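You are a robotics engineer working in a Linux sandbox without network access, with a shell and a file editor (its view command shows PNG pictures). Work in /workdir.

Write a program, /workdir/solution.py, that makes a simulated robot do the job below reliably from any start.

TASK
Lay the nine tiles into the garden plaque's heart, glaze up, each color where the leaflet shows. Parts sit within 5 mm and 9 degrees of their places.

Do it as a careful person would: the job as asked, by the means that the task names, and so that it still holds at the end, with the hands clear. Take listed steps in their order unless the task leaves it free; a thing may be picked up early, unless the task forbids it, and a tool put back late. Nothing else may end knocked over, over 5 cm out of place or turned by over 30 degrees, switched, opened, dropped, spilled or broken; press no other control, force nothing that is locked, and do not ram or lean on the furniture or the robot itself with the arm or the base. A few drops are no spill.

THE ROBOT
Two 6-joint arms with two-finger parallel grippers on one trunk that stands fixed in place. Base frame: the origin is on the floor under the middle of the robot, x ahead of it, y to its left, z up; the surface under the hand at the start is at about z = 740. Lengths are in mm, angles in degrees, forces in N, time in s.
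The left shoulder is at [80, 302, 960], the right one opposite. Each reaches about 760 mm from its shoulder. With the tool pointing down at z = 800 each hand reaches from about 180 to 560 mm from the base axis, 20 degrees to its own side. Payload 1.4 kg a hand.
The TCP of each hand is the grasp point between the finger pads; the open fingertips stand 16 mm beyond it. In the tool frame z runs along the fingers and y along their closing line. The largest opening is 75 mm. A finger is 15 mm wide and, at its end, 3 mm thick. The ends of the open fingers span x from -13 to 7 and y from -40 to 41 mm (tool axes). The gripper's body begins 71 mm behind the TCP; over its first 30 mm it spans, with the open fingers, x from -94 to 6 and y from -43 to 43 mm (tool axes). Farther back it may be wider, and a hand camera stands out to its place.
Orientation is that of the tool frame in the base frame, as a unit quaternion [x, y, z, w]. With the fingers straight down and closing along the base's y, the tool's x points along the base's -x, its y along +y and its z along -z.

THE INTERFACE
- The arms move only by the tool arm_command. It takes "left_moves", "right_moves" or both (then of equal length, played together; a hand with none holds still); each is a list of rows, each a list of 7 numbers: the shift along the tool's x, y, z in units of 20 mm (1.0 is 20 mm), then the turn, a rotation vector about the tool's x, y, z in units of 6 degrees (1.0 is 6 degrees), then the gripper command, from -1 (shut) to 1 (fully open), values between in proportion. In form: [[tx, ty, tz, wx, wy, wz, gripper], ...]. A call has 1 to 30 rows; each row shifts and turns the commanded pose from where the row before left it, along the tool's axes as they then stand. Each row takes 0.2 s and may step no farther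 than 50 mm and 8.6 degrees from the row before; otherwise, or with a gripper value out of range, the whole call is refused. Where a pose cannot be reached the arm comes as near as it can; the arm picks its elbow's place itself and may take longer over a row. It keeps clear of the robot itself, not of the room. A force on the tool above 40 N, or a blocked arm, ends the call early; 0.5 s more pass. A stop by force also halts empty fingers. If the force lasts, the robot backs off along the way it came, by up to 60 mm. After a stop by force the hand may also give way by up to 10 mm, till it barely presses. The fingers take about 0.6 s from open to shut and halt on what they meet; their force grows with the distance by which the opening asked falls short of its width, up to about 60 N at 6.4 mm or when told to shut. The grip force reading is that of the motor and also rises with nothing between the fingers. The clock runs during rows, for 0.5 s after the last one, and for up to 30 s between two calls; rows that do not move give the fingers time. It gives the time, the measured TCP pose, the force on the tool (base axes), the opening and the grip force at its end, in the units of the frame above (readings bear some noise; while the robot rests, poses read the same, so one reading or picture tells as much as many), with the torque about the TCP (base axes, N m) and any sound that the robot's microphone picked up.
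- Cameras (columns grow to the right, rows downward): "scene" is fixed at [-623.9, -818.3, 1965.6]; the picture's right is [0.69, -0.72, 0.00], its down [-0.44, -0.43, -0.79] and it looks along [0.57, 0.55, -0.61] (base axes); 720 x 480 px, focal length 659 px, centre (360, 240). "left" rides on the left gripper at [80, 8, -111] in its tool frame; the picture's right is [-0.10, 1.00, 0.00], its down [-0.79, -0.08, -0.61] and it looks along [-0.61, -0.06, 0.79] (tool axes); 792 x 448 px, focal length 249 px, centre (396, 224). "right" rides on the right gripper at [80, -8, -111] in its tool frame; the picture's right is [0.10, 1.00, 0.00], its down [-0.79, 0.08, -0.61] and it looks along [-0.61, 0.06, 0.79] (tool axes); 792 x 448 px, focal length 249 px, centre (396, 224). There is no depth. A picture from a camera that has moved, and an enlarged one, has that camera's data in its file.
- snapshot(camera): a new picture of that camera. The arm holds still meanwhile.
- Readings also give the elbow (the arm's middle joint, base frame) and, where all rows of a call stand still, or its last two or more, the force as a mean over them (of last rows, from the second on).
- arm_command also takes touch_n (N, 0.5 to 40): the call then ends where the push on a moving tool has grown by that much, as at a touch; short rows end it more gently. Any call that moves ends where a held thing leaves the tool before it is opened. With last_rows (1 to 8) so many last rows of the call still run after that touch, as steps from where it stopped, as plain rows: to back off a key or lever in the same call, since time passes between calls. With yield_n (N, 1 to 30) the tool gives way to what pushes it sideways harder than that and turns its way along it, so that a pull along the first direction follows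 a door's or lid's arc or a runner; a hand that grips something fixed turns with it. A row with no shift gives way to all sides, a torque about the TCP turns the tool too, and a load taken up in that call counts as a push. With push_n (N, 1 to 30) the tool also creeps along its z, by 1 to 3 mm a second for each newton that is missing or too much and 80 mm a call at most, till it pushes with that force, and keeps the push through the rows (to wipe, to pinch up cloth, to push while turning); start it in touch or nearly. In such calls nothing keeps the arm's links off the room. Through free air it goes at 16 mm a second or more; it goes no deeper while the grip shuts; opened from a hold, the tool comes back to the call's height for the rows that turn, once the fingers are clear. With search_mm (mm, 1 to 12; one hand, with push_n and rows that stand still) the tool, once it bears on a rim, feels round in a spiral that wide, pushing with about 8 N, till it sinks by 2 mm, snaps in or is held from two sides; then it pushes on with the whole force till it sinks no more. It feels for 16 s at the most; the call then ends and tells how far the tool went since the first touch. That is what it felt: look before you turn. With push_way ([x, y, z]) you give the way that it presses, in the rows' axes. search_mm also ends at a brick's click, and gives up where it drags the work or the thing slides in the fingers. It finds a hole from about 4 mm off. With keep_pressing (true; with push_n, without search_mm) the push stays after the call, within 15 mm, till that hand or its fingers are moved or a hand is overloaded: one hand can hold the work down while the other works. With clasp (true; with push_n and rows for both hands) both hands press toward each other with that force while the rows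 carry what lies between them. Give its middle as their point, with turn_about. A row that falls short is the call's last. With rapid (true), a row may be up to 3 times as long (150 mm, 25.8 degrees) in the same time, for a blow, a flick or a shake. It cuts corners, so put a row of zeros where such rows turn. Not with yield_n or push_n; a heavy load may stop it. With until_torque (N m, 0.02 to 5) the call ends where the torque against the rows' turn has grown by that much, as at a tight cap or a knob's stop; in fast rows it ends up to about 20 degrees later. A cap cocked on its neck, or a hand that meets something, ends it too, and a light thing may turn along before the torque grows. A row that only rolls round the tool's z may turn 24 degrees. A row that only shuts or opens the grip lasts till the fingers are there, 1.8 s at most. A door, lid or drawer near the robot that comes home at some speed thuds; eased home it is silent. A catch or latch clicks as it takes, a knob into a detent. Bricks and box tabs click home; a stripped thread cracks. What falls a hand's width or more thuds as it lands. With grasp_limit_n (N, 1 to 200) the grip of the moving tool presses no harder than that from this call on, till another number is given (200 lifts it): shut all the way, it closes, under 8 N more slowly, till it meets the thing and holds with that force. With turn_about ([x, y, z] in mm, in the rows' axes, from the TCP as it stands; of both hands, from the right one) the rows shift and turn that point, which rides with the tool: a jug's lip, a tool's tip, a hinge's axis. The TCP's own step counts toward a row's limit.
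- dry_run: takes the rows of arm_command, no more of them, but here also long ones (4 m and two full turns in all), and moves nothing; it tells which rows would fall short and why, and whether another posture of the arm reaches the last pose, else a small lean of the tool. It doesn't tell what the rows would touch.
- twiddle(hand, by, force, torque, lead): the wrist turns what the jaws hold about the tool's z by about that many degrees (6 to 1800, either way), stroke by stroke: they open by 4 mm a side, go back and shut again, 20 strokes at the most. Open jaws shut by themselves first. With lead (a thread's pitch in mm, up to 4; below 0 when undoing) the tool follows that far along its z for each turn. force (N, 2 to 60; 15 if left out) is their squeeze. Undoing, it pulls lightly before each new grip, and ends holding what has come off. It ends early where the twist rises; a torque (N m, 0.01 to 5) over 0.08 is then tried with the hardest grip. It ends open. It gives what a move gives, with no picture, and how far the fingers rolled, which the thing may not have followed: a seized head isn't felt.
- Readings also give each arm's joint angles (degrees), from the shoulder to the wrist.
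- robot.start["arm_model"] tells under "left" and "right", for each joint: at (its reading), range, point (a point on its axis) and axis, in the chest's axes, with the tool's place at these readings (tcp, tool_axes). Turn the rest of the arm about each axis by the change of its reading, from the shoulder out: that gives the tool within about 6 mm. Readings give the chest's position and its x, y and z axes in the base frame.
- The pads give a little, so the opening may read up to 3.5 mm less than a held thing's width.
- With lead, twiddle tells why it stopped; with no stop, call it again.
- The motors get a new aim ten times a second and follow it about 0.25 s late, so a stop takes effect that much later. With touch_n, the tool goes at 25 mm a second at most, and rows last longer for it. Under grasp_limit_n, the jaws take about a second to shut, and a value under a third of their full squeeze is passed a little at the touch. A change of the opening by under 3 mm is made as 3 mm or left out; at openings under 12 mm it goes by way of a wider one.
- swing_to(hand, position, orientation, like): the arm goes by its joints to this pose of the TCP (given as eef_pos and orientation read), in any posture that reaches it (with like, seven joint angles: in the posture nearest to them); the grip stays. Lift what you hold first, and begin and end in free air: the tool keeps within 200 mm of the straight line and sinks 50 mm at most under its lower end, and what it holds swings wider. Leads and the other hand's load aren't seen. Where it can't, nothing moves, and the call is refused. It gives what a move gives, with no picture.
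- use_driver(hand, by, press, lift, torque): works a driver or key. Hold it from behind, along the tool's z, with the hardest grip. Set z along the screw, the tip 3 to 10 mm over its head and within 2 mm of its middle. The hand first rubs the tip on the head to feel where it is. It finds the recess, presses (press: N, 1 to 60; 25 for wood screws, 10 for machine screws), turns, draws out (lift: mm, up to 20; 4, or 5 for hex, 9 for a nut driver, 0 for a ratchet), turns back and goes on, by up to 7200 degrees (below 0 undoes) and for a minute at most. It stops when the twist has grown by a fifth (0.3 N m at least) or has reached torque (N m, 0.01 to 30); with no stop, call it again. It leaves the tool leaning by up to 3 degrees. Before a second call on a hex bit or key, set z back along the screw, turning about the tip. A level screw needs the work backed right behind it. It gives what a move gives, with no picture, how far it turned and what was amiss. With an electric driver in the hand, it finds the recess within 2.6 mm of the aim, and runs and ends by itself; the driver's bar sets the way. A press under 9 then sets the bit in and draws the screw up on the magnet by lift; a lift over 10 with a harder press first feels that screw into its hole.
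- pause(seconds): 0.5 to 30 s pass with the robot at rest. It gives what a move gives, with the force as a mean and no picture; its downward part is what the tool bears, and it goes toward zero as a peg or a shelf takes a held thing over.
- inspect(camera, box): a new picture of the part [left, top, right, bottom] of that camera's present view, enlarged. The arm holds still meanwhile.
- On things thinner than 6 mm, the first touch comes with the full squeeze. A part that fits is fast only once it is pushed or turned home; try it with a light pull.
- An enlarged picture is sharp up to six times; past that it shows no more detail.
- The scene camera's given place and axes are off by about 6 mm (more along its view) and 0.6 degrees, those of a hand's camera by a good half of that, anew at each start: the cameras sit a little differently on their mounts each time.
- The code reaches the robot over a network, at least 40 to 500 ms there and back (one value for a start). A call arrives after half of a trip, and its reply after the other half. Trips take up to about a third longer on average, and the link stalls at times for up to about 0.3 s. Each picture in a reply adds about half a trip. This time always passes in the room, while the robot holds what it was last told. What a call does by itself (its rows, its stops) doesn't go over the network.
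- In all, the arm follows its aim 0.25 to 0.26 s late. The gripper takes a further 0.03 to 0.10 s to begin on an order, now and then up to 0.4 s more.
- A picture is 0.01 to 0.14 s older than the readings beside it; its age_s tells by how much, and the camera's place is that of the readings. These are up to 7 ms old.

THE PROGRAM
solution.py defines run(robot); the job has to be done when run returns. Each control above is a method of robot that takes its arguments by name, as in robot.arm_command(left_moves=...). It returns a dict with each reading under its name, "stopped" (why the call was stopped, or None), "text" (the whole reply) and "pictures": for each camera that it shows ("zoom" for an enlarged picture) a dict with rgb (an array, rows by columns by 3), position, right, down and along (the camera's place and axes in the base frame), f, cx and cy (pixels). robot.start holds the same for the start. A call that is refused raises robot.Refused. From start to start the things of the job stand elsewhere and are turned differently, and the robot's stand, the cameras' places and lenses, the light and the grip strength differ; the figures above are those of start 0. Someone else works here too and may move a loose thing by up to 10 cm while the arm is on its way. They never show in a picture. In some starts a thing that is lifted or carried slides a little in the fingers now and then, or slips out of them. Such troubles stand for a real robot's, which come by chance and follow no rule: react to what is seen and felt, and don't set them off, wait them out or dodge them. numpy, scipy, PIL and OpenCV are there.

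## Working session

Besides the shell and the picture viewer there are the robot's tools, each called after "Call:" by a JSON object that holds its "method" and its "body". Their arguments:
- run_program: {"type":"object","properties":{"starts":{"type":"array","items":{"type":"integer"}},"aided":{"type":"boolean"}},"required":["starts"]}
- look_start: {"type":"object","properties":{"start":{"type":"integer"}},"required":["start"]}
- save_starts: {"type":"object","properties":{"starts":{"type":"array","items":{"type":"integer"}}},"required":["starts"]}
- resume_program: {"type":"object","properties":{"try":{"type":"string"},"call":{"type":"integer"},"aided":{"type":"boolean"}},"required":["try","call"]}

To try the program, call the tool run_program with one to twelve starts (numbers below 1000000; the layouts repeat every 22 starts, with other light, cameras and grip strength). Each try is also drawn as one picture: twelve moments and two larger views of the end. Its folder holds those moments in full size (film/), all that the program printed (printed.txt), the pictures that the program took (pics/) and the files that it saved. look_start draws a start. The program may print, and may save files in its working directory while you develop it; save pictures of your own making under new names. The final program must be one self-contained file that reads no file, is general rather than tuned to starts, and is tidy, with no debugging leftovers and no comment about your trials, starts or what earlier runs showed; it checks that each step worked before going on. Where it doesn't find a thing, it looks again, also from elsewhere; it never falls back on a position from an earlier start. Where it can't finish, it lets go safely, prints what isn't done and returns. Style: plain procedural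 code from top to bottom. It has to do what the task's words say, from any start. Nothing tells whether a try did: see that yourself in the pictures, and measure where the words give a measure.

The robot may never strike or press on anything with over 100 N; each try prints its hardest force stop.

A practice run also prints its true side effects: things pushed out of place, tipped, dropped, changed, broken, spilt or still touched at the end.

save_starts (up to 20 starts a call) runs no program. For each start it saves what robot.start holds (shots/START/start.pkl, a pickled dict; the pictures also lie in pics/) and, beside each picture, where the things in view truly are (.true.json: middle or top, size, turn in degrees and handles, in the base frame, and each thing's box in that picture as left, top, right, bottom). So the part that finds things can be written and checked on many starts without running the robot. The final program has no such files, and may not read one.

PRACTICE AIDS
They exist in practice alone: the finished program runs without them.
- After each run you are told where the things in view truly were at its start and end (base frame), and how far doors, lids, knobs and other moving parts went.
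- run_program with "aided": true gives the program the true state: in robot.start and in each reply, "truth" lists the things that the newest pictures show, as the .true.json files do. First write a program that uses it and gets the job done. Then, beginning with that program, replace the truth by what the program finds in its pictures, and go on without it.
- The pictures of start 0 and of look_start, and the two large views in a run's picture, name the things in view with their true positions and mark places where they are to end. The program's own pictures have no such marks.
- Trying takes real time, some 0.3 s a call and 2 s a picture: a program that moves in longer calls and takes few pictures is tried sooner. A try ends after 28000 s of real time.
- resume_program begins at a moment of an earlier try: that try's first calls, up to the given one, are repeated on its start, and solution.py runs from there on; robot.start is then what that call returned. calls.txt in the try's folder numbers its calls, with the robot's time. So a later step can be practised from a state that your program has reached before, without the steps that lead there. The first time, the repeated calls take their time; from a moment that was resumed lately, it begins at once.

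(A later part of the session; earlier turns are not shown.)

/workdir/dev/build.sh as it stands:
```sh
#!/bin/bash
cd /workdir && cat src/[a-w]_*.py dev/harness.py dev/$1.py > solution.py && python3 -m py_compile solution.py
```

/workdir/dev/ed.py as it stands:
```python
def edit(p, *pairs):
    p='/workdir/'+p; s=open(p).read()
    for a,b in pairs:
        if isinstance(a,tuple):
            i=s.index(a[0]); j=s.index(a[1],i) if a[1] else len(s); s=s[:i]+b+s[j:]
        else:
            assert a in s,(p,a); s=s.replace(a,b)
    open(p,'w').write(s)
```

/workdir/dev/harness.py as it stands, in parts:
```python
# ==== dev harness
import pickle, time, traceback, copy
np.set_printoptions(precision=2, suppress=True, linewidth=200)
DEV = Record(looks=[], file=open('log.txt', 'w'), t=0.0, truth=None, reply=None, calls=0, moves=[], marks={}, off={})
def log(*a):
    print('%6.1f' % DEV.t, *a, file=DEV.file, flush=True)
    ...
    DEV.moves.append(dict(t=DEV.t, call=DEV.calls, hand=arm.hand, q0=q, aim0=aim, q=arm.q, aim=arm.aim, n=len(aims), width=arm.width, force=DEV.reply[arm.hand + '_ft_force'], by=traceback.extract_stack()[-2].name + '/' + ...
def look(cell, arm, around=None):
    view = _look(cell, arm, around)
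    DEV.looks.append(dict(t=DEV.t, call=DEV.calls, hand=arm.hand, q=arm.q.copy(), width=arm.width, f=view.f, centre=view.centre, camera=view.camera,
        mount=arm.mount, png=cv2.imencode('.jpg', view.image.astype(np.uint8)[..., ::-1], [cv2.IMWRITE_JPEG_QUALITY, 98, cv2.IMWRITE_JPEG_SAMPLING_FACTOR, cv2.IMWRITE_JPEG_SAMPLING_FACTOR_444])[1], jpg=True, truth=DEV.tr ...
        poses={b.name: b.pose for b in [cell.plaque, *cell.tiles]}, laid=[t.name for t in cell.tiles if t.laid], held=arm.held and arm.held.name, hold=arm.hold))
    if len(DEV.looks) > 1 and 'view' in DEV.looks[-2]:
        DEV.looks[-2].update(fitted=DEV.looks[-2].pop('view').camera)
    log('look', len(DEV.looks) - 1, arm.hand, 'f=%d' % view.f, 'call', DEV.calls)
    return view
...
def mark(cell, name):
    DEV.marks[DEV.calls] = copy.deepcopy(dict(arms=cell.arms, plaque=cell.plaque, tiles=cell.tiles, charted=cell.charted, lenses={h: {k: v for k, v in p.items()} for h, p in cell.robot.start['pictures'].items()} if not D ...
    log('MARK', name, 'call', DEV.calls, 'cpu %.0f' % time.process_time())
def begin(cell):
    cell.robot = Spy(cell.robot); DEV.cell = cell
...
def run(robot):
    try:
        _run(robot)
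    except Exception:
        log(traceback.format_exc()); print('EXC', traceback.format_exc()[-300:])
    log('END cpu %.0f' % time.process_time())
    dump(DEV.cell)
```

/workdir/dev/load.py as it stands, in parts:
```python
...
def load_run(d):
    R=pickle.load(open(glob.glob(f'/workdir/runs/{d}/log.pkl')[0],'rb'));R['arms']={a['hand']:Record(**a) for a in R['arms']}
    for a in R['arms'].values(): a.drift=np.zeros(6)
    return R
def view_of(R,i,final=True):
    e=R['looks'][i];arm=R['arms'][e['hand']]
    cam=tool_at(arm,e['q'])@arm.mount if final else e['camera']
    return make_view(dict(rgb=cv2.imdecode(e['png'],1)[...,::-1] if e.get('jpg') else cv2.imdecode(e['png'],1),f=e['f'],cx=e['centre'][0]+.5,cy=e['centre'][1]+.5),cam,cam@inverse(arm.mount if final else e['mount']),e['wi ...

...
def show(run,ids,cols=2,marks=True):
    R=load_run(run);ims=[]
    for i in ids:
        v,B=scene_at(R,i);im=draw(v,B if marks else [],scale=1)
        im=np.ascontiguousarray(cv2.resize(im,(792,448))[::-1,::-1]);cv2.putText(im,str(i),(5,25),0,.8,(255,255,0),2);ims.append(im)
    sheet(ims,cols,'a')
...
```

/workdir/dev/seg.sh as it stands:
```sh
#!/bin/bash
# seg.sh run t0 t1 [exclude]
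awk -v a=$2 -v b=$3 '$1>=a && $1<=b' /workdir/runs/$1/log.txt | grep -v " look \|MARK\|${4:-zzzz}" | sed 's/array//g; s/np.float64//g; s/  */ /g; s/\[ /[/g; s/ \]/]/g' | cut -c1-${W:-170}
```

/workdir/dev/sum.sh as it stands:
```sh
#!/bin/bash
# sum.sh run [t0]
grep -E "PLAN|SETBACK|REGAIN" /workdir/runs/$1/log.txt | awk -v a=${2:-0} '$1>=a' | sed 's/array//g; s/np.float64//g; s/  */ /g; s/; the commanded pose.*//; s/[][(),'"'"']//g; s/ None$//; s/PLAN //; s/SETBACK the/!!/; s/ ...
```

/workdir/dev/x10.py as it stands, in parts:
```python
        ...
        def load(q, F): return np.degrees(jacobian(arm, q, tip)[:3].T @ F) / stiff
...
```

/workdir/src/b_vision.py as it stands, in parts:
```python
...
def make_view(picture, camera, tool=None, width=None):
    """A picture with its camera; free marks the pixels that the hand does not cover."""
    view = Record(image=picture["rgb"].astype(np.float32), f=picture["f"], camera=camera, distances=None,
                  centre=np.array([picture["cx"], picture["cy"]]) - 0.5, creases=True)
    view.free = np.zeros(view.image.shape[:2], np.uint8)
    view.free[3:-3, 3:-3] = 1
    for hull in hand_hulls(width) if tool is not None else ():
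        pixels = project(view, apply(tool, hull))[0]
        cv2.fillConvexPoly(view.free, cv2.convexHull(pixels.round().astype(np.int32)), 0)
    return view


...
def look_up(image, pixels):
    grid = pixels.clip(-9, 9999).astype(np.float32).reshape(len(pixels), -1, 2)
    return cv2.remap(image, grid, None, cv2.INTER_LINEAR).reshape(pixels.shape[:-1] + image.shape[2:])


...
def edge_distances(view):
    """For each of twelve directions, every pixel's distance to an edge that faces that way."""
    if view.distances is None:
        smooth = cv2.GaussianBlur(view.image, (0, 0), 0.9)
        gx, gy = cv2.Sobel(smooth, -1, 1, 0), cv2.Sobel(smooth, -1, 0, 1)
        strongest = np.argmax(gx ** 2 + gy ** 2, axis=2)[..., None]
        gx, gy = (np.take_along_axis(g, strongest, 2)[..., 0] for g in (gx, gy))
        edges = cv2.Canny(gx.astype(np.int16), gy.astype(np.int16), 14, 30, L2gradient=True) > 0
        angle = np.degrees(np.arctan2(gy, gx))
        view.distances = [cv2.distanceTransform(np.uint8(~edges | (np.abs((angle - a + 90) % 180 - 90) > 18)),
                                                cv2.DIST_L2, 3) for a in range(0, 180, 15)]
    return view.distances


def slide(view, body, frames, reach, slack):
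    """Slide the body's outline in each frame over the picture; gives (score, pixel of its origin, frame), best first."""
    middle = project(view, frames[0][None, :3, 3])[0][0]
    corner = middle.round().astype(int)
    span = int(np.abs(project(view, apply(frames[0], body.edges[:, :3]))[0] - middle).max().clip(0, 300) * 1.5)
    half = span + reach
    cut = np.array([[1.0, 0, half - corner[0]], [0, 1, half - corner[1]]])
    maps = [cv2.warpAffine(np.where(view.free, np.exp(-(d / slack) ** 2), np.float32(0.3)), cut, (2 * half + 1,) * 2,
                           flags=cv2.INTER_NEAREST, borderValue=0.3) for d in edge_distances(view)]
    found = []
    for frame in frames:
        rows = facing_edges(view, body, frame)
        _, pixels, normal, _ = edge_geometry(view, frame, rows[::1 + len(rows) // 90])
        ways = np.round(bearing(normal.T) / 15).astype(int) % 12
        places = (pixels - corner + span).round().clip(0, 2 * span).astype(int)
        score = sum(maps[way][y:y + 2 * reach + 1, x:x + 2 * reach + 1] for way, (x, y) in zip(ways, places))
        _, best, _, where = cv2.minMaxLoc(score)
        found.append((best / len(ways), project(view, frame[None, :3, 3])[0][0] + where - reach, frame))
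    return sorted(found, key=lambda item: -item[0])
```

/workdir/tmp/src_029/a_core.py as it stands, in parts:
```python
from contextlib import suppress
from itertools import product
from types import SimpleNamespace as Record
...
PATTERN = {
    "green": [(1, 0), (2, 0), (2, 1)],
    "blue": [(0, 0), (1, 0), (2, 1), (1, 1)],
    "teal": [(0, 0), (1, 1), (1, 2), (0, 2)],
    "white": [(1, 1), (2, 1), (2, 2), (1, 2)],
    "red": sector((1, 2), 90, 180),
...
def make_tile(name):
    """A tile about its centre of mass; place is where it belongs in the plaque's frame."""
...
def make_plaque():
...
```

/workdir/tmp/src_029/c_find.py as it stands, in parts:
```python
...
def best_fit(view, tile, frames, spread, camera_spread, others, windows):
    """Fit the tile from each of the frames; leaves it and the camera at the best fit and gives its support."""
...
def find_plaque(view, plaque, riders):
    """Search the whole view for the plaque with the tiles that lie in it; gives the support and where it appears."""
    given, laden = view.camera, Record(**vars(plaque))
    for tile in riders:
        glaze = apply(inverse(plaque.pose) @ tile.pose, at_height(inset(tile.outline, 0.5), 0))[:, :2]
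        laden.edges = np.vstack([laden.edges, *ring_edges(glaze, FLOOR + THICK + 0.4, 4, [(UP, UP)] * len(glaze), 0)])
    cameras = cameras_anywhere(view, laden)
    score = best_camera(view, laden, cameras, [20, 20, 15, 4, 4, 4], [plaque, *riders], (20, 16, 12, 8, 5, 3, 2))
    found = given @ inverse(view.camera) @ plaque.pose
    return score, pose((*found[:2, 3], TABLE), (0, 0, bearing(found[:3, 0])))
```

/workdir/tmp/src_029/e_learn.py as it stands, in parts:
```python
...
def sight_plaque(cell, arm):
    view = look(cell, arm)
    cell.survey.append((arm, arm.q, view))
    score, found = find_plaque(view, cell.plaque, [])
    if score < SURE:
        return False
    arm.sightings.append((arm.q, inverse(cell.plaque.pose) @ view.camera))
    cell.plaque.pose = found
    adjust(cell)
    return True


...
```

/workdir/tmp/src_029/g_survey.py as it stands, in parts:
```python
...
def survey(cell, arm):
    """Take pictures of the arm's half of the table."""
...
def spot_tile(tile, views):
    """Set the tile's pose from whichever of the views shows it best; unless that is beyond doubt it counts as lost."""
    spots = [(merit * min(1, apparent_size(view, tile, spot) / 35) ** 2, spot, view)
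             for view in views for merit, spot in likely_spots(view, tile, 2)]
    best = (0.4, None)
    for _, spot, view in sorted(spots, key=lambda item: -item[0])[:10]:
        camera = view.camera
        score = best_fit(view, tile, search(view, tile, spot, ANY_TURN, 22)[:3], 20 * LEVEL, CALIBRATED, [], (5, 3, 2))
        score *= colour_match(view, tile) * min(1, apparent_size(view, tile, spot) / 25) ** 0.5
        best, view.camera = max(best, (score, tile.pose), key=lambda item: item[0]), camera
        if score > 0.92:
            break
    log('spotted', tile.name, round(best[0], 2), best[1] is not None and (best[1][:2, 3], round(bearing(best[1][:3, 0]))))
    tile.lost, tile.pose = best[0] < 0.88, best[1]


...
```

```bash
cd /workdir/dev && rm -rf /workdir/runs/034_*/pics && cat > /tmp/e1.py <<'EOF'
import sys; sys.path.insert(0,'/workdir/dev')
from ed import edit
edit('src/b_vision.py',
('image=picture["rgb"].astype(np.float32), f=', 'image=np.array(picture["rgb"], np.uint8), f='),
("""    return cv2.remap(image, grid, None, cv2.INTER_LINEAR).reshape(pixels.shape[:-1] + image.shape[2:])""",
 """    return np.float32(cv2.remap(image, grid, None, cv2.INTER_LINEAR)).reshape(pixels.shape[:-1] + image.shape[2:])"""),
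('''    """For each of twelve directions, every pixel's distance to an edge that faces that way."""''',
 '''    """For each of twelve directions, every pixel's distance to an edge that faces that way, in eighths of a pixel."""'''),
("cv2.GaussianBlur(view.image, (0, 0), 0.9)", "cv2.GaussianBlur(np.float32(view.image), (0, 0), 0.9)"),
("""        view.distances = [cv2.distanceTransform(np.uint8(~edges | (np.abs((angle - a + 90) % 180 - 90) > 18)),
                                                cv2.DIST_L2, 3) for a in range(0, 180, 15)]
""", """        blanks = (np.uint8(~edges | (np.abs((angle - a + 90) % 180 - 90) > 18)) for a in range(0, 180, 15))
        view.distances = [np.uint8(8 * cv2.distanceTransform(blank, cv2.DIST_L2, 3).clip(0, 31)) for blank in blanks]
"""),
("""    maps = [cv2.warpAffine(np.where(view.free, np.exp(-(d / slack) ** 2), np.float32(0.3)), cut, (2 * half + 1,) * 2,
                           flags=cv2.INTER_NEAREST, borderValue=0.3) for d in edge_distances(view)]
""", """    merits, unseen = np.uint8(250 * np.exp(-(np.arange(256) / 8 / slack) ** 2)), 75
    maps = [cv2.warpAffine(np.where(view.free, merits[distances], np.uint8(unseen)), cut, (2 * half + 1,) * 2,
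                           flags=cv2.INTER_NEAREST, borderValue=unseen) for distances in edge_distances(view)]
"""),
("""        score = sum(maps[way][y:y + 2 * reach + 1, x:x + 2 * reach + 1] for way, (x, y) in zip(ways, places))
""", """        score = np.zeros((2 * reach + 1,) * 2, np.uint16)
        for way, (x, y) in zip(ways, places):
            score += maps[way][y:y + 2 * reach + 1, x:x + 2 * reach + 1]
"""))
edit('dev/harness.py',
("'cpu %.0f' % time.process_time())\ndef begin", "'cpu %.0f' % time.process_time(), 'mem %d' % (resource.getrusage(resource.RUSAGE_SELF).ru_maxrss / 1024))\ndef begin"),
("import pickle, time,", "import resource, pickle, time,"),
("    log('END cpu %.0f' % time.process_time())", "    log('END cpu %.0f' % time.process_time(), 'mem %d' % (resource.getrusage(resource.RUSAGE_SELF).ru_maxrss / 1024))"),
("png=cv2.imencode('.jpg', view.image.astype(np.uint8)[..., ::-1], [cv2.IMWRITE_JPEG_QUALITY, 98, cv2.IMWRITE_JPEG_SAMPLING_FACTOR, cv2.IMWRITE_JPEG_SAMPLING_FACTOR_444])[1], jpg=True,",
 "png=stash(cv2.imencode('.jpg', view.image[..., ::-1], [cv2.IMWRITE_JPEG_QUALITY, 98, cv2.IMWRITE_JPEG_SAMPLING_FACTOR, cv2.IMWRITE_JPEG_SAMPLING_FACTOR_444])[1]), jpg=True,"),
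("def look(cell, arm, around=None):", """BIN = open('looks.bin', 'wb')
def stash(data):
    at = BIN.tell(); BIN.write(data.tobytes()); BIN.flush()
    return at, len(data)
def look(cell, arm, around=None):"""))
edit('dev/load.py',
("    for a in R['arms'].values(): a.drift=np.zeros(6)\n    return R", """    for a in R['arms'].values(): a.drift=np.zeros(6)
    if isinstance(R['looks'][0]['png'],tuple):
        blob=np.fromfile(f'/workdir/runs/{d}/looks.bin',np.uint8)
        for e in R['looks']: e['png']=blob[e['png'][0]:sum(e['png'])]
    return R"""))
EOF
python3 /tmp/e1.py && grep -n "view.image\|\.image" ../src/*.py; cat > t41.py <<'EOF'
exec(open('load.py').read())
import resource
mem=lambda: resource.getrusage(resource.RUSAGE_SELF).ru_maxrss/1024
R=load_run('029_start3'); print('loaded',mem())
ids=[i for i,e in enumerate(R['looks'][:26]) if e['f']<260]
views=[view_of(R,i) for i in ids]; print(len(views),mem())
t=time.time()
P=make_plaque(); print(find_plaque(views[0],P,[]),time.time()-t,mem())
views=[view_of(R,i) for i in ids]
T=[make_tile(n) for n in PATTERN]
for tile in T: spot_tile(tile,views)
print(time.time()-t,mem())
EOF
python3 t41.py; grep spotted ../runs/029_start3/log.txt | head -9
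```

```text
../src/b_vision.py:21:    view.free = np.zeros(view.image.shape[:2], np.uint8)
../src/b_vision.py:106:    profile = sum(look_up(view.image, line + k * along) for k in range(-2, 3)) / 5
../src/b_vision.py:170:        smooth = cv2.GaussianBlur(np.float32(view.image), (0, 0), 0.9)
../src/c_find.py:20:    patch = np.float32(likeness(look_up(view.image, pixels), body.name) * seen)
../src/c_find.py:36:    colours = view.image[mask & view.free > 0]
../src/e_map.py:58:        colours = look_up(cv2.blur(view.image, (3, 3)), pixels).reshape(-1, 3) + 1
loaded 155.77734375
22 188.20703125
(np.float64(0.9539295392953929), array([[  0.68,   0.74,   0.  , 565.15],
       [ -0.74,   0.68,   0.  , -75.89],
       [  0.  ,   0.  ,   1.  , 740.  ],
       [  0.  ,   0.  ,   0.  ,   1.  ]])) 0.6340081691741943 212.265625
spotted green 0.94 (array([323.86, 161.63]), -89)
spotted blue 0.99 (array([ 330.98, -158.86]), -75)
spotted teal 0.98 (array([561.34, 133.86]), 86)
spotted white 0.92 (array([ 744.26, -409.44]), 56)
spotted red 0.94 (array([ 531.52, -408.14]), 0)
spotted pink 1.0 (array([467.14, 331.26]), -43)
spotted purple 0.91 (array([ 505.82, -300.5 ]), 87)
spotted yellow 0.73 (array([764.8 , 165.26]), -126)
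spotted orange 0.97 (array([578.91, 302.19]), 64)
10.100363969802856 313.5390625
 197.2 spotted green 0.85 (array([322.93, 160.07]), -88)
 197.2 spotted blue 0.99 (array([ 330.96, -158.84]), -75)
 197.2 spotted teal 0.98 (array([561.35, 133.88]), 86)
 197.2 spotted white 0.87 (array([ 740.16, -410.38]), -124)
 197.2 spotted red 0.94 (array([ 531.5 , -408.14]), 0)
 197.2 spotted pink 1.0 (array([467.16, 331.25]), -43)
 197.2 spotted purple 0.91 (array([ 505.86, -300.52]), 87)
 197.2 spotted yellow 0.73 (array([764.8 , 165.26]), -126)
 197.2 spotted orange 0.97 (array([579.02, 302.27]), 64)
```

```bash
cd /workdir/dev && cat > /tmp/e1.py <<'EOF'
import sys; sys.path.insert(0,'/workdir/dev')
from ed import edit
edit('src/g_survey.py',
("        camera = view.camera\n        score = best_fit(", "        view = copy(view)\n        score = best_fit("),
("        best, view.camera = max(best, (score, tile.pose), key=lambda item: item[0]), camera\n", "        best = max(best, (score, tile.pose), key=lambda item: item[0])\n"))
edit('src/e_learn.py', ("cell.survey.append((arm, arm.q, view))", "cell.survey.append((arm, arm.q, copy(view)))"))
edit('src/c_find.py', ("Record(**vars(plaque))", "copy(plaque)"))
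edit('src/a_core.py', ("from itertools import product", "from copy import copy\nfrom itertools import product"))
edit('dev/harness.py', ("traceback, copy\n", "traceback\nfrom copy import deepcopy\n"), ("copy.deepcopy(", "deepcopy("))
EOF
python3 /tmp/e1.py && python3 t41.py | tail -11; cd /workdir; dev/build.sh x0; rm -rf runs/00*/pics runs/01*/pics
```

```text
       [  0.  ,   0.  ,   0.  ,   1.  ]])) 0.7328987121582031 212.328125
spotted green 0.94 (array([323.86, 161.63]), -89)
spotted blue 0.99 (array([ 330.98, -158.86]), -75)
spotted teal 0.98 (array([561.34, 133.86]), 86)
spotted white 0.92 (array([ 744.26, -409.44]), 56)
spotted red 0.94 (array([ 531.52, -408.14]), 0)
spotted pink 1.0 (array([467.14, 331.26]), -43)
spotted purple 0.91 (array([ 505.82, -300.5 ]), 87)
spotted yellow 0.73 (array([764.8 , 165.26]), -126)
spotted orange 0.97 (array([578.91, 302.19]), 64)
11.415446758270264 228.1171875
```

Call:
{"method": "run_program", "body": {"starts": [111,112,114,116,117,118,120,121,122,124], "aided": true}}

```text
start 111: the program ran to its end; ended at 1127 s after 558 calls; force stops 0; side effects: none; picture: runs/035_start111/film.png
truly, at the start (base frame, mm): teal mosaic tile middle [458.0, 222.0, 747.0], turned -165.0 degrees; orange mosaic tile middle [585.0, 304.0, 747.0], turned -124.0 degrees; green mosaic tile middle [552.0, 171.0, 747.0], turned -132.0 degrees; yellow mosaic tile middle [634.0, 167.0, 747.0], turned -161.0 degrees; pink mosaic tile middle [369.0, 264.0, 747.0], turned 166.0 degrees; blue mosaic tile middle [287.0, -51.0, 747.0], turned 82.0 degrees; red mosaic tile middle [603.0, -331.0, 747.0], turned -76.0 degrees; purple mosaic tile middle [388.0, -213.0, 747.0], turned -3.0 degrees; white mosaic tile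 middle [495.0, -229.0, 747.0], turned -11.0 degrees; green candle jar middle [465.0, -615.0, 771.0], turned -90.0 degrees; purple candle jar middle [515.0, -530.0, 771.0], turned -90.0 degrees; garden plaque middle [515.0, 0.0, 749.0], turned -90.0 degrees; blue candle jar middle [560.0, -615.0, 771.0], turned -90.0 degrees; wick bar middle [575.0, -700.0, 748.0], turned 2.0 degrees
truly, at the end (base frame, mm): teal mosaic tile middle [478.0, 19.0, 760.0], turned -45.0 degrees; orange mosaic tile middle [571.0, -38.0, 760.0], turned -44.0 degrees; green mosaic tile middle [495.0, -39.0, 760.0], turned -43.0 degrees; yellow mosaic tile middle [539.0, -71.0, 760.0], turned -44.0 degrees; pink mosaic tile middle [572.0, 39.0, 760.0], turned -45.0 degrees; blue mosaic tile middle [478.0, -19.0, 760.0], turned -46.0 degrees; red mosaic tile middle [533.0, 76.0, 760.0], turned -45.0 degrees; purple mosaic tile middle [527.0, -69.0, 760.0], turned -43.0 degrees; white mosaic tile middle [534.0, 0.0, 760.0], turned -45.0 degrees; green candle jar middle [465.0, -615.0, 771.0], turned -90.0 degrees; purple candle jar middle [515.0, -530.0, 771.0], turned -90.0 degrees; blue candle jar middle [560.0, -615.0, 771.0], turned -90.0 degrees; wick bar middle [575.0, -700.0, 748.0], turned 2.0 degrees; wick bar middle [580.0, -748.0, 748.0], turned -1.0 degrees; wick bar middle [575.0, -796.0, 748.0], turned 1.0 degrees
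All nine tiles lie in their places.

start 112: the program ran to its end; ended at 2059 s after 1103 calls; force stops 0; side effects: none; picture: runs/035_start112/film.png
truly, at the start (base frame, mm): teal mosaic tile middle [530.0, 76.0, 747.0], turned -105.0 degrees; orange mosaic tile middle [329.0, 172.0, 747.0], turned 168.0 degrees; green mosaic tile middle [646.0, 65.0, 747.0], turned -9.0 degrees; yellow mosaic tile middle [581.0, 252.0, 747.0], turned -36.0 degrees; pink mosaic tile middle [492.0, 181.0, 747.0], turned 70.0 degrees; blue mosaic tile middle [280.0, -222.0, 747.0], turned 119.0 degrees; red mosaic tile middle [405.0, -327.0, 747.0], turned 36.0 degrees; purple mosaic tile middle [248.0, -359.0, 747.0], turned 67.0 degrees; white mosaic tile middle [545.0, -294.0, 747.0], turned 23.0 degrees; garden plaque middle [515.0, -100.0, 749.0], turned -90.0 degrees
truly, at the end (base frame, mm): teal mosaic tile middle [317.0, -10.0, 759.0], turned -138.0 degrees; orange mosaic tile middle [329.0, 172.0, 747.0], turned 168.0 degrees; green mosaic tile middle [335.0, 31.0, 747.0], turned 99.0 degrees; yellow mosaic tile middle [581.0, 252.0, 747.0], turned -36.0 degrees; pink mosaic tile middle [492.0, 181.0, 747.0], turned 70.0 degrees; blue mosaic tile middle [479.0, -118.0, 760.0], turned 134.0 degrees; red mosaic tile middle [405.0, -327.0, 747.0], turned 36.0 degrees; purple mosaic tile middle [248.0, -359.0, 747.0], turned 67.0 degrees; white mosaic tile middle [545.0, -294.0, 747.0], turned 23.0 degrees; garden plaque middle [515.0, -100.0, 749.0], turned -90.0 degrees
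EXC e(cell, tile) and tile.steps < 14):
              ~~~~~~~^^^^^^^^^^^^^^^^^^^^^
  File "solution.py", line 1640, in attempt
    return step(cell, *arguments)
  File "solution.py", line 1746, in advance
    assert DEV.t < LIMIT, 'dev time limit'
           ^^^^^^^^^^^^^
AssertionError: dev time limit

start 114: the program ran to its end; ended at 1164 s after 594 calls; force stops 0; side effects: none; picture: runs/035_start114/film.png
truly, at the start (base frame, mm): teal mosaic tile middle [528.0, 143.0, 747.0], turned -155.0 degrees; orange mosaic tile middle [333.0, 183.0, 747.0], turned 155.0 degrees; green mosaic tile middle [472.0, 277.0, 747.0], turned 100.0 degrees; yellow mosaic tile middle [604.0, 334.0, 747.0], turned 66.0 degrees; pink mosaic tile middle [470.0, 360.0, 747.0], turned -175.0 degrees; blue mosaic tile middle [525.0, -245.0, 747.0], turned 168.0 degrees; red mosaic tile middle [436.0, -410.0, 747.0], turned 76.0 degrees; purple mosaic tile middle [548.0, -399.0, 747.0], turned -141.0 degrees; white mosaic tile middle [639.0, -318.0, 747.0], turned 97.0 degrees; purple candle jar middle [565.0, -580.0, 771.0], turned -90.0 degrees; green candle jar middle [515.0, -665.0, 771.0], turned -90.0 degrees; garden plaque middle [565.0, -50.0, 749.0], turned -90.0 degrees; blue candle jar middle [610.0, -665.0, 771.0], turned -90.0 degrees
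truly, at the end (base frame, mm): teal mosaic tile middle [529.0, -29.0, 760.0], turned -45.0 degrees; orange mosaic tile middle [620.0, -90.0, 760.0], turned -45.0 degrees; green mosaic tile middle [548.0, -89.0, 760.0], turned -45.0 degrees; yellow mosaic tile middle [590.0, -122.0, 760.0], turned -46.0 degrees; pink mosaic tile middle [621.0, -12.0, 760.0], turned -45.0 degrees; blue mosaic tile middle [528.0, -69.0, 760.0], turned 134.0 degrees; red mosaic tile middle [585.0, 26.0, 760.0], turned -45.0 degrees; purple mosaic tile middle [578.0, -120.0, 760.0], turned -46.0 degrees; white mosaic tile middle [583.0, -50.0, 760.0], turned 135.0 degrees; green candle jar middle [515.0, -665.0, 771.0], turned -90.0 degrees; purple candle jar middle [565.0, -580.0, 771.0], turned -90.0 degrees; blue candle jar middle [610.0, -665.0, 771.0], turned -90.0 degrees; wick bar middle [625.0, -750.0, 748.0], turned 2.0 degrees
All nine tiles lie in their places.

start 116: the program ran to its end; ended at 1224 s after 563 calls; force stops 0; side effects: none; picture: runs/035_start116/film.png
truly, at the start (base frame, mm): teal mosaic tile middle [337.0, 279.0, 747.0], turned -78.0 degrees; orange mosaic tile middle [640.0, 537.0, 747.0], turned 39.0 degrees; green mosaic tile middle [569.0, 353.0, 747.0], turned 96.0 degrees; yellow mosaic tile middle [700.0, 442.0, 747.0], turned -159.0 degrees; pink mosaic tile middle [446.0, 554.0, 747.0], turned 50.0 degrees; blue mosaic tile middle [554.0, -79.0, 747.0], turned -173.0 degrees; red mosaic tile middle [305.0, -201.0, 747.0], turned 88.0 degrees; purple mosaic tile middle [441.0, -223.0, 747.0], turned -133.0 degrees; white mosaic tile middle [590.0, -162.0, 747.0], turned 148.0 degrees; green candle jar middle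 [465.0, -515.0, 771.0], turned -90.0 degrees; purple candle jar middle [515.0, -430.0, 771.0], turned -90.0 degrees; blue candle jar middle [560.0, -515.0, 771.0], turned -90.0 degrees; garden plaque middle [515.0, 100.0, 749.0], turned -90.0 degrees; wick bar middle [575.0, -600.0, 748.0], turned 2.0 degrees; wick bar middle [580.0, -648.0, 748.0], turned -1.0 degrees
truly, at the end (base frame, mm): teal mosaic tile middle [479.0, 119.0, 760.0], turned -45.0 degrees; orange mosaic tile middle [572.0, 63.0, 760.0], turned -46.0 degrees; green mosaic tile middle [497.0, 62.0, 760.0], turned -45.0 degrees; yellow mosaic tile middle [539.0, 30.0, 760.0], turned -45.0 degrees; pink mosaic tile middle [573.0, 136.0, 760.0], turned -46.0 degrees; blue mosaic tile middle [479.0, 80.0, 760.0], turned 135.0 degrees; red mosaic tile middle [534.0, 175.0, 760.0], turned -45.0 degrees; purple mosaic tile middle [528.0, 32.0, 760.0], turned -45.0 degrees; white mosaic tile middle [534.0, 99.0, 760.0], turned 134.0 degrees; green candle jar middle [465.0, -515.0, 771.0], turned -90.0 degrees; purple candle jar middle [515.0, -430.0, 771.0], turned -90.0 degrees; blue candle jar middle [560.0, -515.0, 771.0], turned -90.0 degrees; wick bar middle [575.0, -600.0, 748.0], turned 2.0 degrees; wick bar middle [580.0, -648.0, 748.0], turned -1.0 degrees; wick bar middle [575.0, -696.0, 748.0], turned 1.0 degrees; wick bar middle [580.0, -744.0, 748.0], turned -2.0 degrees
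All nine tiles lie in their places.

start 117: the program ran to its end; ended at 1062 s after 554 calls; force stops 0; side effects: none; picture: runs/035_start117/film.png
truly, at the start (base frame, mm): teal mosaic tile middle [394.0, 288.0, 747.0], turned -148.0 degrees; orange mosaic tile middle [381.0, 147.0, 747.0], turned 12.0 degrees; green mosaic tile middle [592.0, 64.0, 747.0], turned -78.0 degrees; yellow mosaic tile middle [491.0, 261.0, 747.0], turned -134.0 degrees; pink mosaic tile middle [520.0, 168.0, 747.0], turned 37.0 degrees; blue mosaic tile middle [500.0, -293.0, 747.0], turned 161.0 degrees; red mosaic tile middle [472.0, -449.0, 747.0], turned 137.0 degrees; purple mosaic tile middle [642.0, -284.0, 747.0], turned 48.0 degrees; white mosaic tile middle [400.0, -329.0, 747.0], turned -177.0 degrees; purple candle jar middle [515.0, -630.0, 771.0], turned -90.0 degrees; green candle jar middle [465.0, -715.0, 771.0], turned -90.0 degrees; garden plaque middle [515.0, -100.0, 749.0], turned -90.0 degrees; blue candle jar middle [560.0, -715.0, 771.0], turned -90.0 degrees
truly, at the end (base frame, mm): teal mosaic tile middle [479.0, -81.0, 760.0], turned -45.0 degrees; orange mosaic tile middle [571.0, -139.0, 760.0], turned -44.0 degrees; green mosaic tile middle [496.0, -139.0, 760.0], turned -45.0 degrees; yellow mosaic tile middle [539.0, -171.0, 760.0], turned -44.0 degrees; pink mosaic tile middle [572.0, -63.0, 760.0], turned -46.0 degrees; blue mosaic tile middle [478.0, -119.0, 760.0], turned 135.0 degrees; red mosaic tile middle [534.0, -25.0, 760.0], turned -46.0 degrees; purple mosaic tile middle [527.0, -169.0, 760.0], turned -45.0 degrees; white mosaic tile middle [535.0, -101.0, 760.0], turned -135.0 degrees; purple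 candle jar middle [515.0, -630.0, 771.0], turned -90.0 degrees; green candle jar middle [465.0, -715.0, 771.0], turned -90.0 degrees; blue candle jar middle [560.0, -715.0, 771.0], turned -90.0 degrees
All nine tiles lie in their places.

start 118: the program ran to its end; ended at 188 s after 58 calls; force stops 0; side effects: none; picture: runs/035_start118/film.png
truly, at the start (base frame, mm): teal mosaic tile middle [312.0, 127.0, 747.0], turned 68.0 degrees; orange mosaic tile middle [405.0, 398.0, 747.0], turned -58.0 degrees; green mosaic tile middle [546.0, 240.0, 747.0], turned -54.0 degrees; yellow mosaic tile middle [558.0, 341.0, 747.0], turned 176.0 degrees; pink mosaic tile middle [456.0, 262.0, 747.0], turned 15.0 degrees; blue mosaic tile middle [482.0, -174.0, 747.0], turned -83.0 degrees; red mosaic tile middle [302.0, -179.0, 747.0], turned -149.0 degrees; purple mosaic tile middle [473.0, -322.0, 747.0], turned -53.0 degrees; white mosaic tile middle [620.0, -173.0, 747.0], turned 140.0 degrees; green candle jar middle [465.0, -565.0, 771.0], turned -90.0 degrees; purple candle jar middle [515.0, -480.0, 771.0], turned -90.0 degrees; garden plaque middle [515.0, 50.0, 749.0], turned -90.0 degrees; blue candle jar middle [560.0, -565.0, 771.0], turned -90.0 degrees; wick bar middle [575.0, -650.0, 748.0], turned 2.0 degrees
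truly, at the end (base frame, mm): teal mosaic tile middle [312.0, 127.0, 747.0], turned 68.0 degrees; green mosaic tile middle [546.0, 240.0, 747.0], turned -54.0 degrees; yellow mosaic tile middle [558.0, 341.0, 747.0], turned 176.0 degrees; pink mosaic tile middle [456.0, 262.0, 747.0], turned 15.0 degrees; blue mosaic tile middle [482.0, -174.0, 747.0], turned -83.0 degrees; red mosaic tile middle [302.0, -179.0, 747.0], turned -149.0 degrees; purple mosaic tile middle [473.0, -322.0, 747.0], turned -53.0 degrees; white mosaic tile middle [620.0, -173.0, 747.0], turned 140.0 degrees; green candle jar middle [465.0, -565.0, 771.0], turned -90.0 degrees; purple candle jar middle [515.0, -480.0, 771.0], turned -90.0 degrees; blue candle jar middle [560.0, -565.0, 771.0], turned -90.0 degrees; wick bar middle [575.0, -650.0, 748.0], turned 2.0 degrees; wick bar middle [580.0, -698.0, 748.0], turned -1.0 degrees; wick bar middle [575.0, -746.0, 748.0], turned 1.0 degrees; wick bar middle [580.0, -794.0, 748.0], turned -2.0 degrees; wick bar middle [575.0, -842.0, 748.0], turned 0.0 degrees
Stopped: the right camera saw too little of the plaque.
Not done: these tiles are not in their places: green, blue, teal, white, red, pink, purple, yellow, orange.

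start 120: the program ran to its end; ended at 934 s after 480 calls; force stops 0; side effects: none; picture: runs/035_start120/film.png
truly, at the start (base frame, mm): teal mosaic tile middle [390.0, 77.0, 747.0], turned -95.0 degrees; orange mosaic tile middle [421.0, 197.0, 747.0], turned 173.0 degrees; green mosaic tile middle [622.0, 102.0, 747.0], turned -87.0 degrees; yellow mosaic tile middle [352.0, -148.0, 747.0], turned -140.0 degrees; pink mosaic tile middle [457.0, 276.0, 747.0], turned -25.0 degrees; blue mosaic tile middle [503.0, -373.0, 747.0], turned -12.0 degrees; red mosaic tile middle [392.0, -505.0, 747.0], turned 157.0 degrees; purple mosaic tile middle [560.0, -288.0, 747.0], turned -163.0 degrees; white mosaic tile middle [516.0, -525.0, 747.0], turned -34.0 degrees; garden plaque middle [515.0, -100.0, 749.0], turned -90.0 degrees
truly, at the end (base frame, mm): teal mosaic tile middle [479.0, -81.0, 760.0], turned -45.0 degrees; orange mosaic tile middle [572.0, -138.0, 760.0], turned -44.0 degrees; green mosaic tile middle [497.0, -139.0, 760.0], turned -45.0 degrees; yellow mosaic tile middle [541.0, -172.0, 760.0], turned -43.0 degrees; pink mosaic tile middle [572.0, -63.0, 760.0], turned -47.0 degrees; blue mosaic tile middle [478.0, -118.0, 760.0], turned -45.0 degrees; red mosaic tile middle [534.0, -25.0, 760.0], turned -46.0 degrees; purple mosaic tile middle [527.0, -170.0, 760.0], turned -45.0 degrees; white mosaic tile middle [535.0, -100.0, 760.0], turned 44.0 degrees; purple candle jar middle [515.0, -630.0, 771.0], turned -90.0 degrees; green candle jar middle [465.0, -715.0, 771.0], turned -90.0 degrees; blue candle jar middle [560.0, -715.0, 771.0], turned -90.0 degrees; wick bar middle [575.0, -800.0, 748.0], turned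 2.0 degrees
All nine tiles lie in their places.

start 121: the program ran to its end; ended at 954 s after 450 calls; force stops 0; side effects: none; picture: runs/035_start121/film.png
truly, at the start (base frame, mm): teal mosaic tile middle [592.0, 262.0, 747.0], turned -92.0 degrees; orange mosaic tile middle [362.0, 389.0, 747.0], turned 85.0 degrees; green mosaic tile middle [640.0, 410.0, 747.0], turned 96.0 degrees; yellow mosaic tile middle [334.0, 200.0, 747.0], turned -131.0 degrees; pink mosaic tile middle [509.0, 376.0, 747.0], turned 76.0 degrees; blue mosaic tile middle [498.0, -114.0, 747.0], turned -52.0 degrees; red mosaic tile middle [527.0, -229.0, 747.0], turned 97.0 degrees; purple mosaic tile middle [250.0, -81.0, 747.0], turned -102.0 degrees; white mosaic tile middle [662.0, -85.0, 747.0], turned 22.0 degrees; garden plaque middle [515.0, 100.0, 749.0], turned -90.0 degrees
truly, at the end (base frame, mm): teal mosaic tile middle [479.0, 121.0, 760.0], turned -45.0 degrees; orange mosaic tile middle [572.0, 62.0, 760.0], turned -45.0 degrees; green mosaic tile middle [497.0, 63.0, 760.0], turned -45.0 degrees; yellow mosaic tile middle [543.0, 29.0, 760.0], turned -45.0 degrees; pink mosaic tile middle [572.0, 138.0, 760.0], turned -46.0 degrees; blue mosaic tile middle [479.0, 82.0, 760.0], turned -45.0 degrees; red mosaic tile middle [536.0, 176.0, 760.0], turned -45.0 degrees; purple mosaic tile middle [526.0, 30.0, 760.0], turned -45.0 degrees; white mosaic tile middle [535.0, 99.0, 760.0], turned 45.0 degrees; green candle jar middle [465.0, -515.0, 771.0], turned -90.0 degrees; purple candle jar middle [515.0, -430.0, 771.0], turned -90.0 degrees; blue candle jar middle [560.0, -515.0, 771.0], turned -90.0 degrees; wick bar middle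 [575.0, -600.0, 748.0], turned 2.0 degrees; wick bar middle [580.0, -648.0, 748.0], turned -1.0 degrees; wick bar middle [575.0, -696.0, 748.0], turned 1.0 degrees; wick bar middle [580.0, -744.0, 748.0], turned -2.0 degrees
All nine tiles lie in their places.

start 122: the program ran to its end; ended at 989 s after 522 calls; force stops 0; side effects: none; picture: runs/035_start122/film.png
truly, at the start (base frame, mm): teal mosaic tile middle [373.0, 183.0, 747.0], turned -91.0 degrees; orange mosaic tile middle [415.0, 297.0, 747.0], turned 142.0 degrees; green mosaic tile middle [650.0, 214.0, 747.0], turned 179.0 degrees; yellow mosaic tile middle [363.0, 492.0, 747.0], turned -155.0 degrees; pink mosaic tile middle [514.0, 411.0, 747.0], turned 79.0 degrees; blue mosaic tile middle [318.0, -154.0, 747.0], turned -61.0 degrees; red mosaic tile middle [553.0, -344.0, 747.0], turned 126.0 degrees; purple mosaic tile middle [651.0, -246.0, 747.0], turned -137.0 degrees; white mosaic tile middle [558.0, -213.0, 747.0], turned -6.0 degrees; green candle jar middle [465.0, -615.0, 771.0], turned -90.0 degrees; purple candle jar middle [515.0, -530.0, 771.0], turned -90.0 degrees; blue candle jar middle [560.0, -615.0, 771.0], turned -90.0 degrees
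truly, at the end (base frame, mm): teal mosaic tile middle [479.0, 21.0, 760.0], turned -45.0 degrees; orange mosaic tile middle [571.0, -36.0, 760.0], turned -46.0 degrees; green mosaic tile middle [497.0, -39.0, 760.0], turned -46.0 degrees; yellow mosaic tile middle [542.0, -70.0, 760.0], turned -45.0 degrees; pink mosaic tile middle [570.0, 38.0, 760.0], turned -47.0 degrees; blue mosaic tile middle [478.0, -18.0, 760.0], turned -45.0 degrees; red mosaic tile middle [536.0, 77.0, 760.0], turned -47.0 degrees; purple mosaic tile middle [530.0, -71.0, 760.0], turned -45.0 degrees; white mosaic tile middle [532.0, 1.0, 760.0], turned 45.0 degrees; green candle jar middle [465.0, -615.0, 771.0], turned -90.0 degrees; purple candle jar middle [515.0, -530.0, 771.0], turned -90.0 degrees; blue candle jar middle [560.0, -615.0, 771.0], turned -90.0 degrees; wick bar middle [575.0, -700.0, 748.0], turned 2.0 degrees; wick bar middle [580.0, -748.0, 748.0], turned -1.0 degrees
All nine tiles lie in their places.

start 124: the program ran to its end; ended at 1170 s after 596 calls; force stops 0; side effects: none; picture: runs/035_start124/film.png
truly, at the start (base frame, mm): teal mosaic tile middle [318.0, 93.0, 747.0], turned -68.0 degrees; orange mosaic tile middle [401.0, 196.0, 747.0], turned 122.0 degrees; green mosaic tile middle [626.0, 168.0, 747.0], turned -117.0 degrees; yellow mosaic tile middle [514.0, 279.0, 747.0], turned 173.0 degrees; pink mosaic tile middle [449.0, 357.0, 747.0], turned 107.0 degrees; blue mosaic tile middle [514.0, -210.0, 747.0], turned 66.0 degrees; red mosaic tile middle [358.0, -264.0, 747.0], turned -59.0 degrees; purple mosaic tile middle [520.0, -366.0, 747.0], turned 179.0 degrees; white mosaic tile middle [661.0, -321.0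, 747.0], turned -85.0 degrees; green candle jar middle [465.0, -615.0, 771.0], turned -90.0 degrees; purple candle jar middle [515.0, -530.0, 771.0], turned -90.0 degrees; blue candle jar middle [560.0, -615.0, 771.0], turned -90.0 degrees; garden plaque middle [515.0, 0.0, 749.0], turned -90.0 degrees; wick bar middle [575.0, -700.0, 748.0], turned 2.0 degrees; wick bar middle [580.0, -748.0, 748.0], turned -1.0 degrees; wick bar middle [575.0, -796.0, 748.0], turned 1.0 degrees
truly, at the end (base frame, mm): teal mosaic tile middle [480.0, 20.0, 760.0], turned -44.0 degrees; orange mosaic tile middle [571.0, -38.0, 760.0], turned -44.0 degrees; green mosaic tile middle [495.0, -38.0, 760.0], turned -45.0 degrees; yellow mosaic tile middle [541.0, -71.0, 760.0], turned -45.0 degrees; pink mosaic tile middle [570.0, 38.0, 760.0], turned -45.0 degrees; blue mosaic tile middle [478.0, -18.0, 760.0], turned -45.0 degrees; red mosaic tile middle [534.0, 77.0, 760.0], turned -46.0 degrees; purple mosaic tile middle [530.0, -71.0, 760.0], turned -46.0 degrees; white mosaic tile middle [534.0, 0.0, 760.0], turned -45.0 degrees; green candle jar middle [465.0, -615.0, 771.0], turned -90.0 degrees; purple candle jar middle [515.0, -530.0, 771.0], turned -90.0 degrees; blue candle jar middle [560.0, -615.0, 771.0], turned -90.0 degrees; wick bar middle [575.0, -700.0, 748.0], turned 2.0 degrees; wick bar middle [580.0, -748.0, 748.0], turned -1.0 degrees; wick bar middle [575.0, -796.0, 748.0], turned 1.0 degrees
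All nine tiles lie in their places.
```

```bash
cd /workdir && tail -qn1 runs/035_*/log.txt | paste -sd'|'; cat runs/035_start118/log.txt | cut -c1-120; W=110 dev/sum.sh 035_start112
```

```text
1126.7 END cpu 177 mem 159|2059.2 END cpu 293 mem 166|1163.9 END cpu 174 mem 159|1223.4 END cpu 177 mem 158|1062.0 END cpu 177 mem 162| 187.3 END cpu 54 mem 157| 933.5 END cpu 179 mem 160| 953.7 END cpu 157 mem 159| 989.5 END cpu 165 mem 160|1170.2 END cpu 178 mem 163
   0.0 begin None
   0.0 look 0 left f=871 call 1
  10.3 look 1 left f=248 call 5
  16.3 look 2 left f=248 call 8
  23.6 look 3 left f=248 call 11
  31.1 look 4 left f=248 call 14
  44.8 look 5 left f=248 call 18
  52.6 look 6 left f=248 call 21
  58.7 look 7 left f=248 call 24
  67.1 look 8 left f=248 call 27
  72.4 look 9 left f=248 call 30
  80.1 look 10 left f=248 call 33
  80.1 look 11 right f=876 call 34
 102.7 look 12 right f=248 call 40
 108.9 look 13 right f=248 call 43
 122.5 look 14 right f=248 call 46
 135.5 look 15 right f=248 call 49
 151.8 look 16 right f=248 call 53
 167.2 look 17 right f=248 call 56
 187.3 END cpu 54 mem 157
 199.3 green left 352.5 46 rough 350. 25. 0 None pull d 638| 240.8 green right 45 50 350. 25. 0 None| 287 !! fingers did not come to rest at the green tile| 292.7 green left 352.5 37 rough 350. 25. 0 None pull d 600| 353 green left 45 37 350. 25. 0 None| 377.9 !! left arm row 14 left hand: the held thing left the tool| 478.9 !! green is nowhere to be seen| 577.3 !! green is nowhere to be seen| 674.9 !! green is nowhere to be seen| 774.4 !! green is nowhere to be seen| 885.3 !! green is nowhere to be seen| 982.7 !! green is nowhere to be seen|1081.2 !! green is nowhere to be seen|1191.2 !! green is nowhere to be seen|1287.2 !! green is nowhere to be seen|1385.7 !! green is nowhere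 to be seen|1480.7 !! green is nowhere to be seen|1486.8 blue right 45 8 direct None|1527.9 teal left 90 21 325. 0. -135 None|1665.9 !! teal is nowhere to be seen|1764.3 !! teal is nowhere to be seen|1858.5 !! teal is nowhere to be seen|1957 !! teal is nowhere to be seen|2053.4 !! teal is nowhere to be seen
```

```bash
cd /workdir && W=150 dev/seg.sh 035_start112 345 480 | head -60; grep -n " look " runs/035_start112/log.txt | awk '$2>=345 && $2<=400' | paste -sd' ' | cut -c1-600; cd dev; cat > /tmp/v.py <<'EOF'
exec(open('load.py').read())
R=load_run('035_start112')
ids=[i for i,e in enumerate(R['looks']) if 355<e['t']<400]
print(ids)
for i in ids[:6]:
    print(i,R['looks'][i]['t'],[ (t['name'][:6],t.get('middle'),t.get('turn'),t.get('size')) for t in (R['looks'][i]['truth'] or []) if 'green mos' in t['name']])
show('035_start112',ids[1:7])
EOF
python3 /tmp/v.py
```

```text
 349.1 locate green 0.58 [19.27 4.79 -0. 0. 0. -23.65] cam [0.1 -0.05 -0.37] place 
 353.0 locate green 0.94 [3.93 0.83 -0. -0. -0. -24.54] cam [-0.2 0.11 1.72] place 
 353.0 PLAN green ('left', (45.0), 37, '', (([350., 25.]), 0)) None None
 359.5 locate green 0.99 [0.7 -2.06 -0. 0. 0. -0.18] cam [-0.47 -0.15 3.49] place 
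 362.7 locate green 0.88 [-1.83 -0.37 0. 0. -0. -0.05] cam [0.32 0.06 -1.17] place 
 367.0 down [0.65 -0.24 -0.35 0.22 -1.09 -0.18] lead [0.24 1.09 -0.6 -0.1 0.28 -0.35]
 367.0 locate green 0.9 [-2.26 -0.52 0. -0. 0. 0.08] cam [0.39 0.09 -1.18] place 
 369.2 at rest [-1.05 0.01 -0.21 -0. -1.2 0.28] lead [0.22 -0.08 -0.53 0.01 0.28 -0.]
 371.3 closed 34.5 35.8 39.7 [-1.33 0.2 -0.54 -0.08 -1.12 0.27]
 377.9 TEXT stopped in row 14 (left hand): the held thing left the tool; the commanded pose is now the measured one ['stopped in row 14 (left hand): t
 377.9 SETBACK the left arm stopped short: stopped in row 14 (left hand): the held thing left the tool; the commanded pose is now the measured one
 391.1 locate green 0.33 [-1.87 -1.74 0. 0. 0. 17.83] cam [-0.01 0.01 -0.13] place 
 391.1 locate green 0.44 [16.13 -8.08 0. 0. -0. 10.91] cam [0.02 -0.05 -0.09] place 
 391.1 locate green 0.41 [16. -40.6 0. -0. 0. -77.99] cam [0.05 0.02 -0.01] place 
 391.1 locate green 0.36 [-6.44 30.44 -0. -0. -0. 49.06] cam [-0.04 0.06 0.35] place 
 399.4 locate green 0.48 [-1.76 -11.73 -0. -0. -0. 25.29] cam [-0.03 -0. 0.41] place 
 399.4 locate green 0.37 [15.29 17.02 0. -0. -0. 35.3] cam [0.06 0.04 -0.17] place 
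 399.4 locate green 0.29 [5.17 18.06 -0. 0. 0. 150.5] cam [-0.06 -0.02 0.06] place 
 461.6 spotted green 0.74 (([420.71, 79.78]), 32)
 470.8 locate green 0.49 [-4.32 -3.92 -0. 0. 0. 42.81] cam [-0.08 -0.02 0.45] place 
 470.8 locate green 0.35 [13.07 27.71 -0. -0. -0. 46.62] cam [-0.07 0.19 0.14] place 
 470.8 locate green 0.12 [-23.15 30.76 0. -0. 0. -46.6] cam [-0.01 -0.04 -0.08] place 
 470.8 locate green 0.43 [4.54 -4.34 -0. 0. -0. 11.3] cam [-0.05 -0. 0.18] place 
 478.9 locate green 0.32 [-5.88 -11.01 0. -0. -0. -165.95] cam [0.02 0.03 -0.06] place 
 478.9 locate green 0.1 [-57.3 10.06 0. 0. 0. -78.62] cam [-0.06 0.24 -0.06] place 
 478.9 locate green 0.34 [10.1 29.1 0. 0. -0. 61.24] cam [-0.06 0.13 -0.06] place 
 478.9 locate green 0.31 [3.22 -10.83 -0. 0. -0. 162.49] cam [-0. 0.01 -0.05] place 
 478.9 SETBACK the green tile is nowhere to be seen
89: 349.1 look 40 left f=637 call 153 92: 353.0 look 41 left f=248 call 156 93: 353.0 look 42 left f=929 call 157 97: 359.5 look 43 left f=774 call 160 99: 362.7 look 44 left f=711 call 162 102: 367.0 look 45 left f=945 call 165 109: 391.1 look 46 left f=248 call 176 110: 391.1 look 47 left f=633 call 177 112: 391.1 look 48 left f=1247 call 178 114: 391.1 look 49 left f=1239 call 179 116: 391.1 look 50 left f=735 call 180 118: 399.4 look 51 left f=248 call 183 119: 399.4 look 52 left f=696 call 184 121: 399.4 look 53 left f=650 call 185 123: 399.4 look 54 left f=722 call 186
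[43, 44, 45, 46, 47, 48, 49, 50, 51, 52, 53, 54]
43 359.5 [('green ', None, None, [51.0, 51.0, 15.0])]
44 362.7 [('green ', None, None, [51.0, 51.0, 15.0])]
45 367.0 [('green ', None, None, [51.0, 51.0, 15.0])]
46 391.1 [('green ', None, None, [51.0, 51.0, 15.0])]
47 391.1 [('green ', None, None, [51.0, 51.0, 15.0])]
48 391.1 [('green ', None, None, [51.0, 51.0, 15.0])]
```

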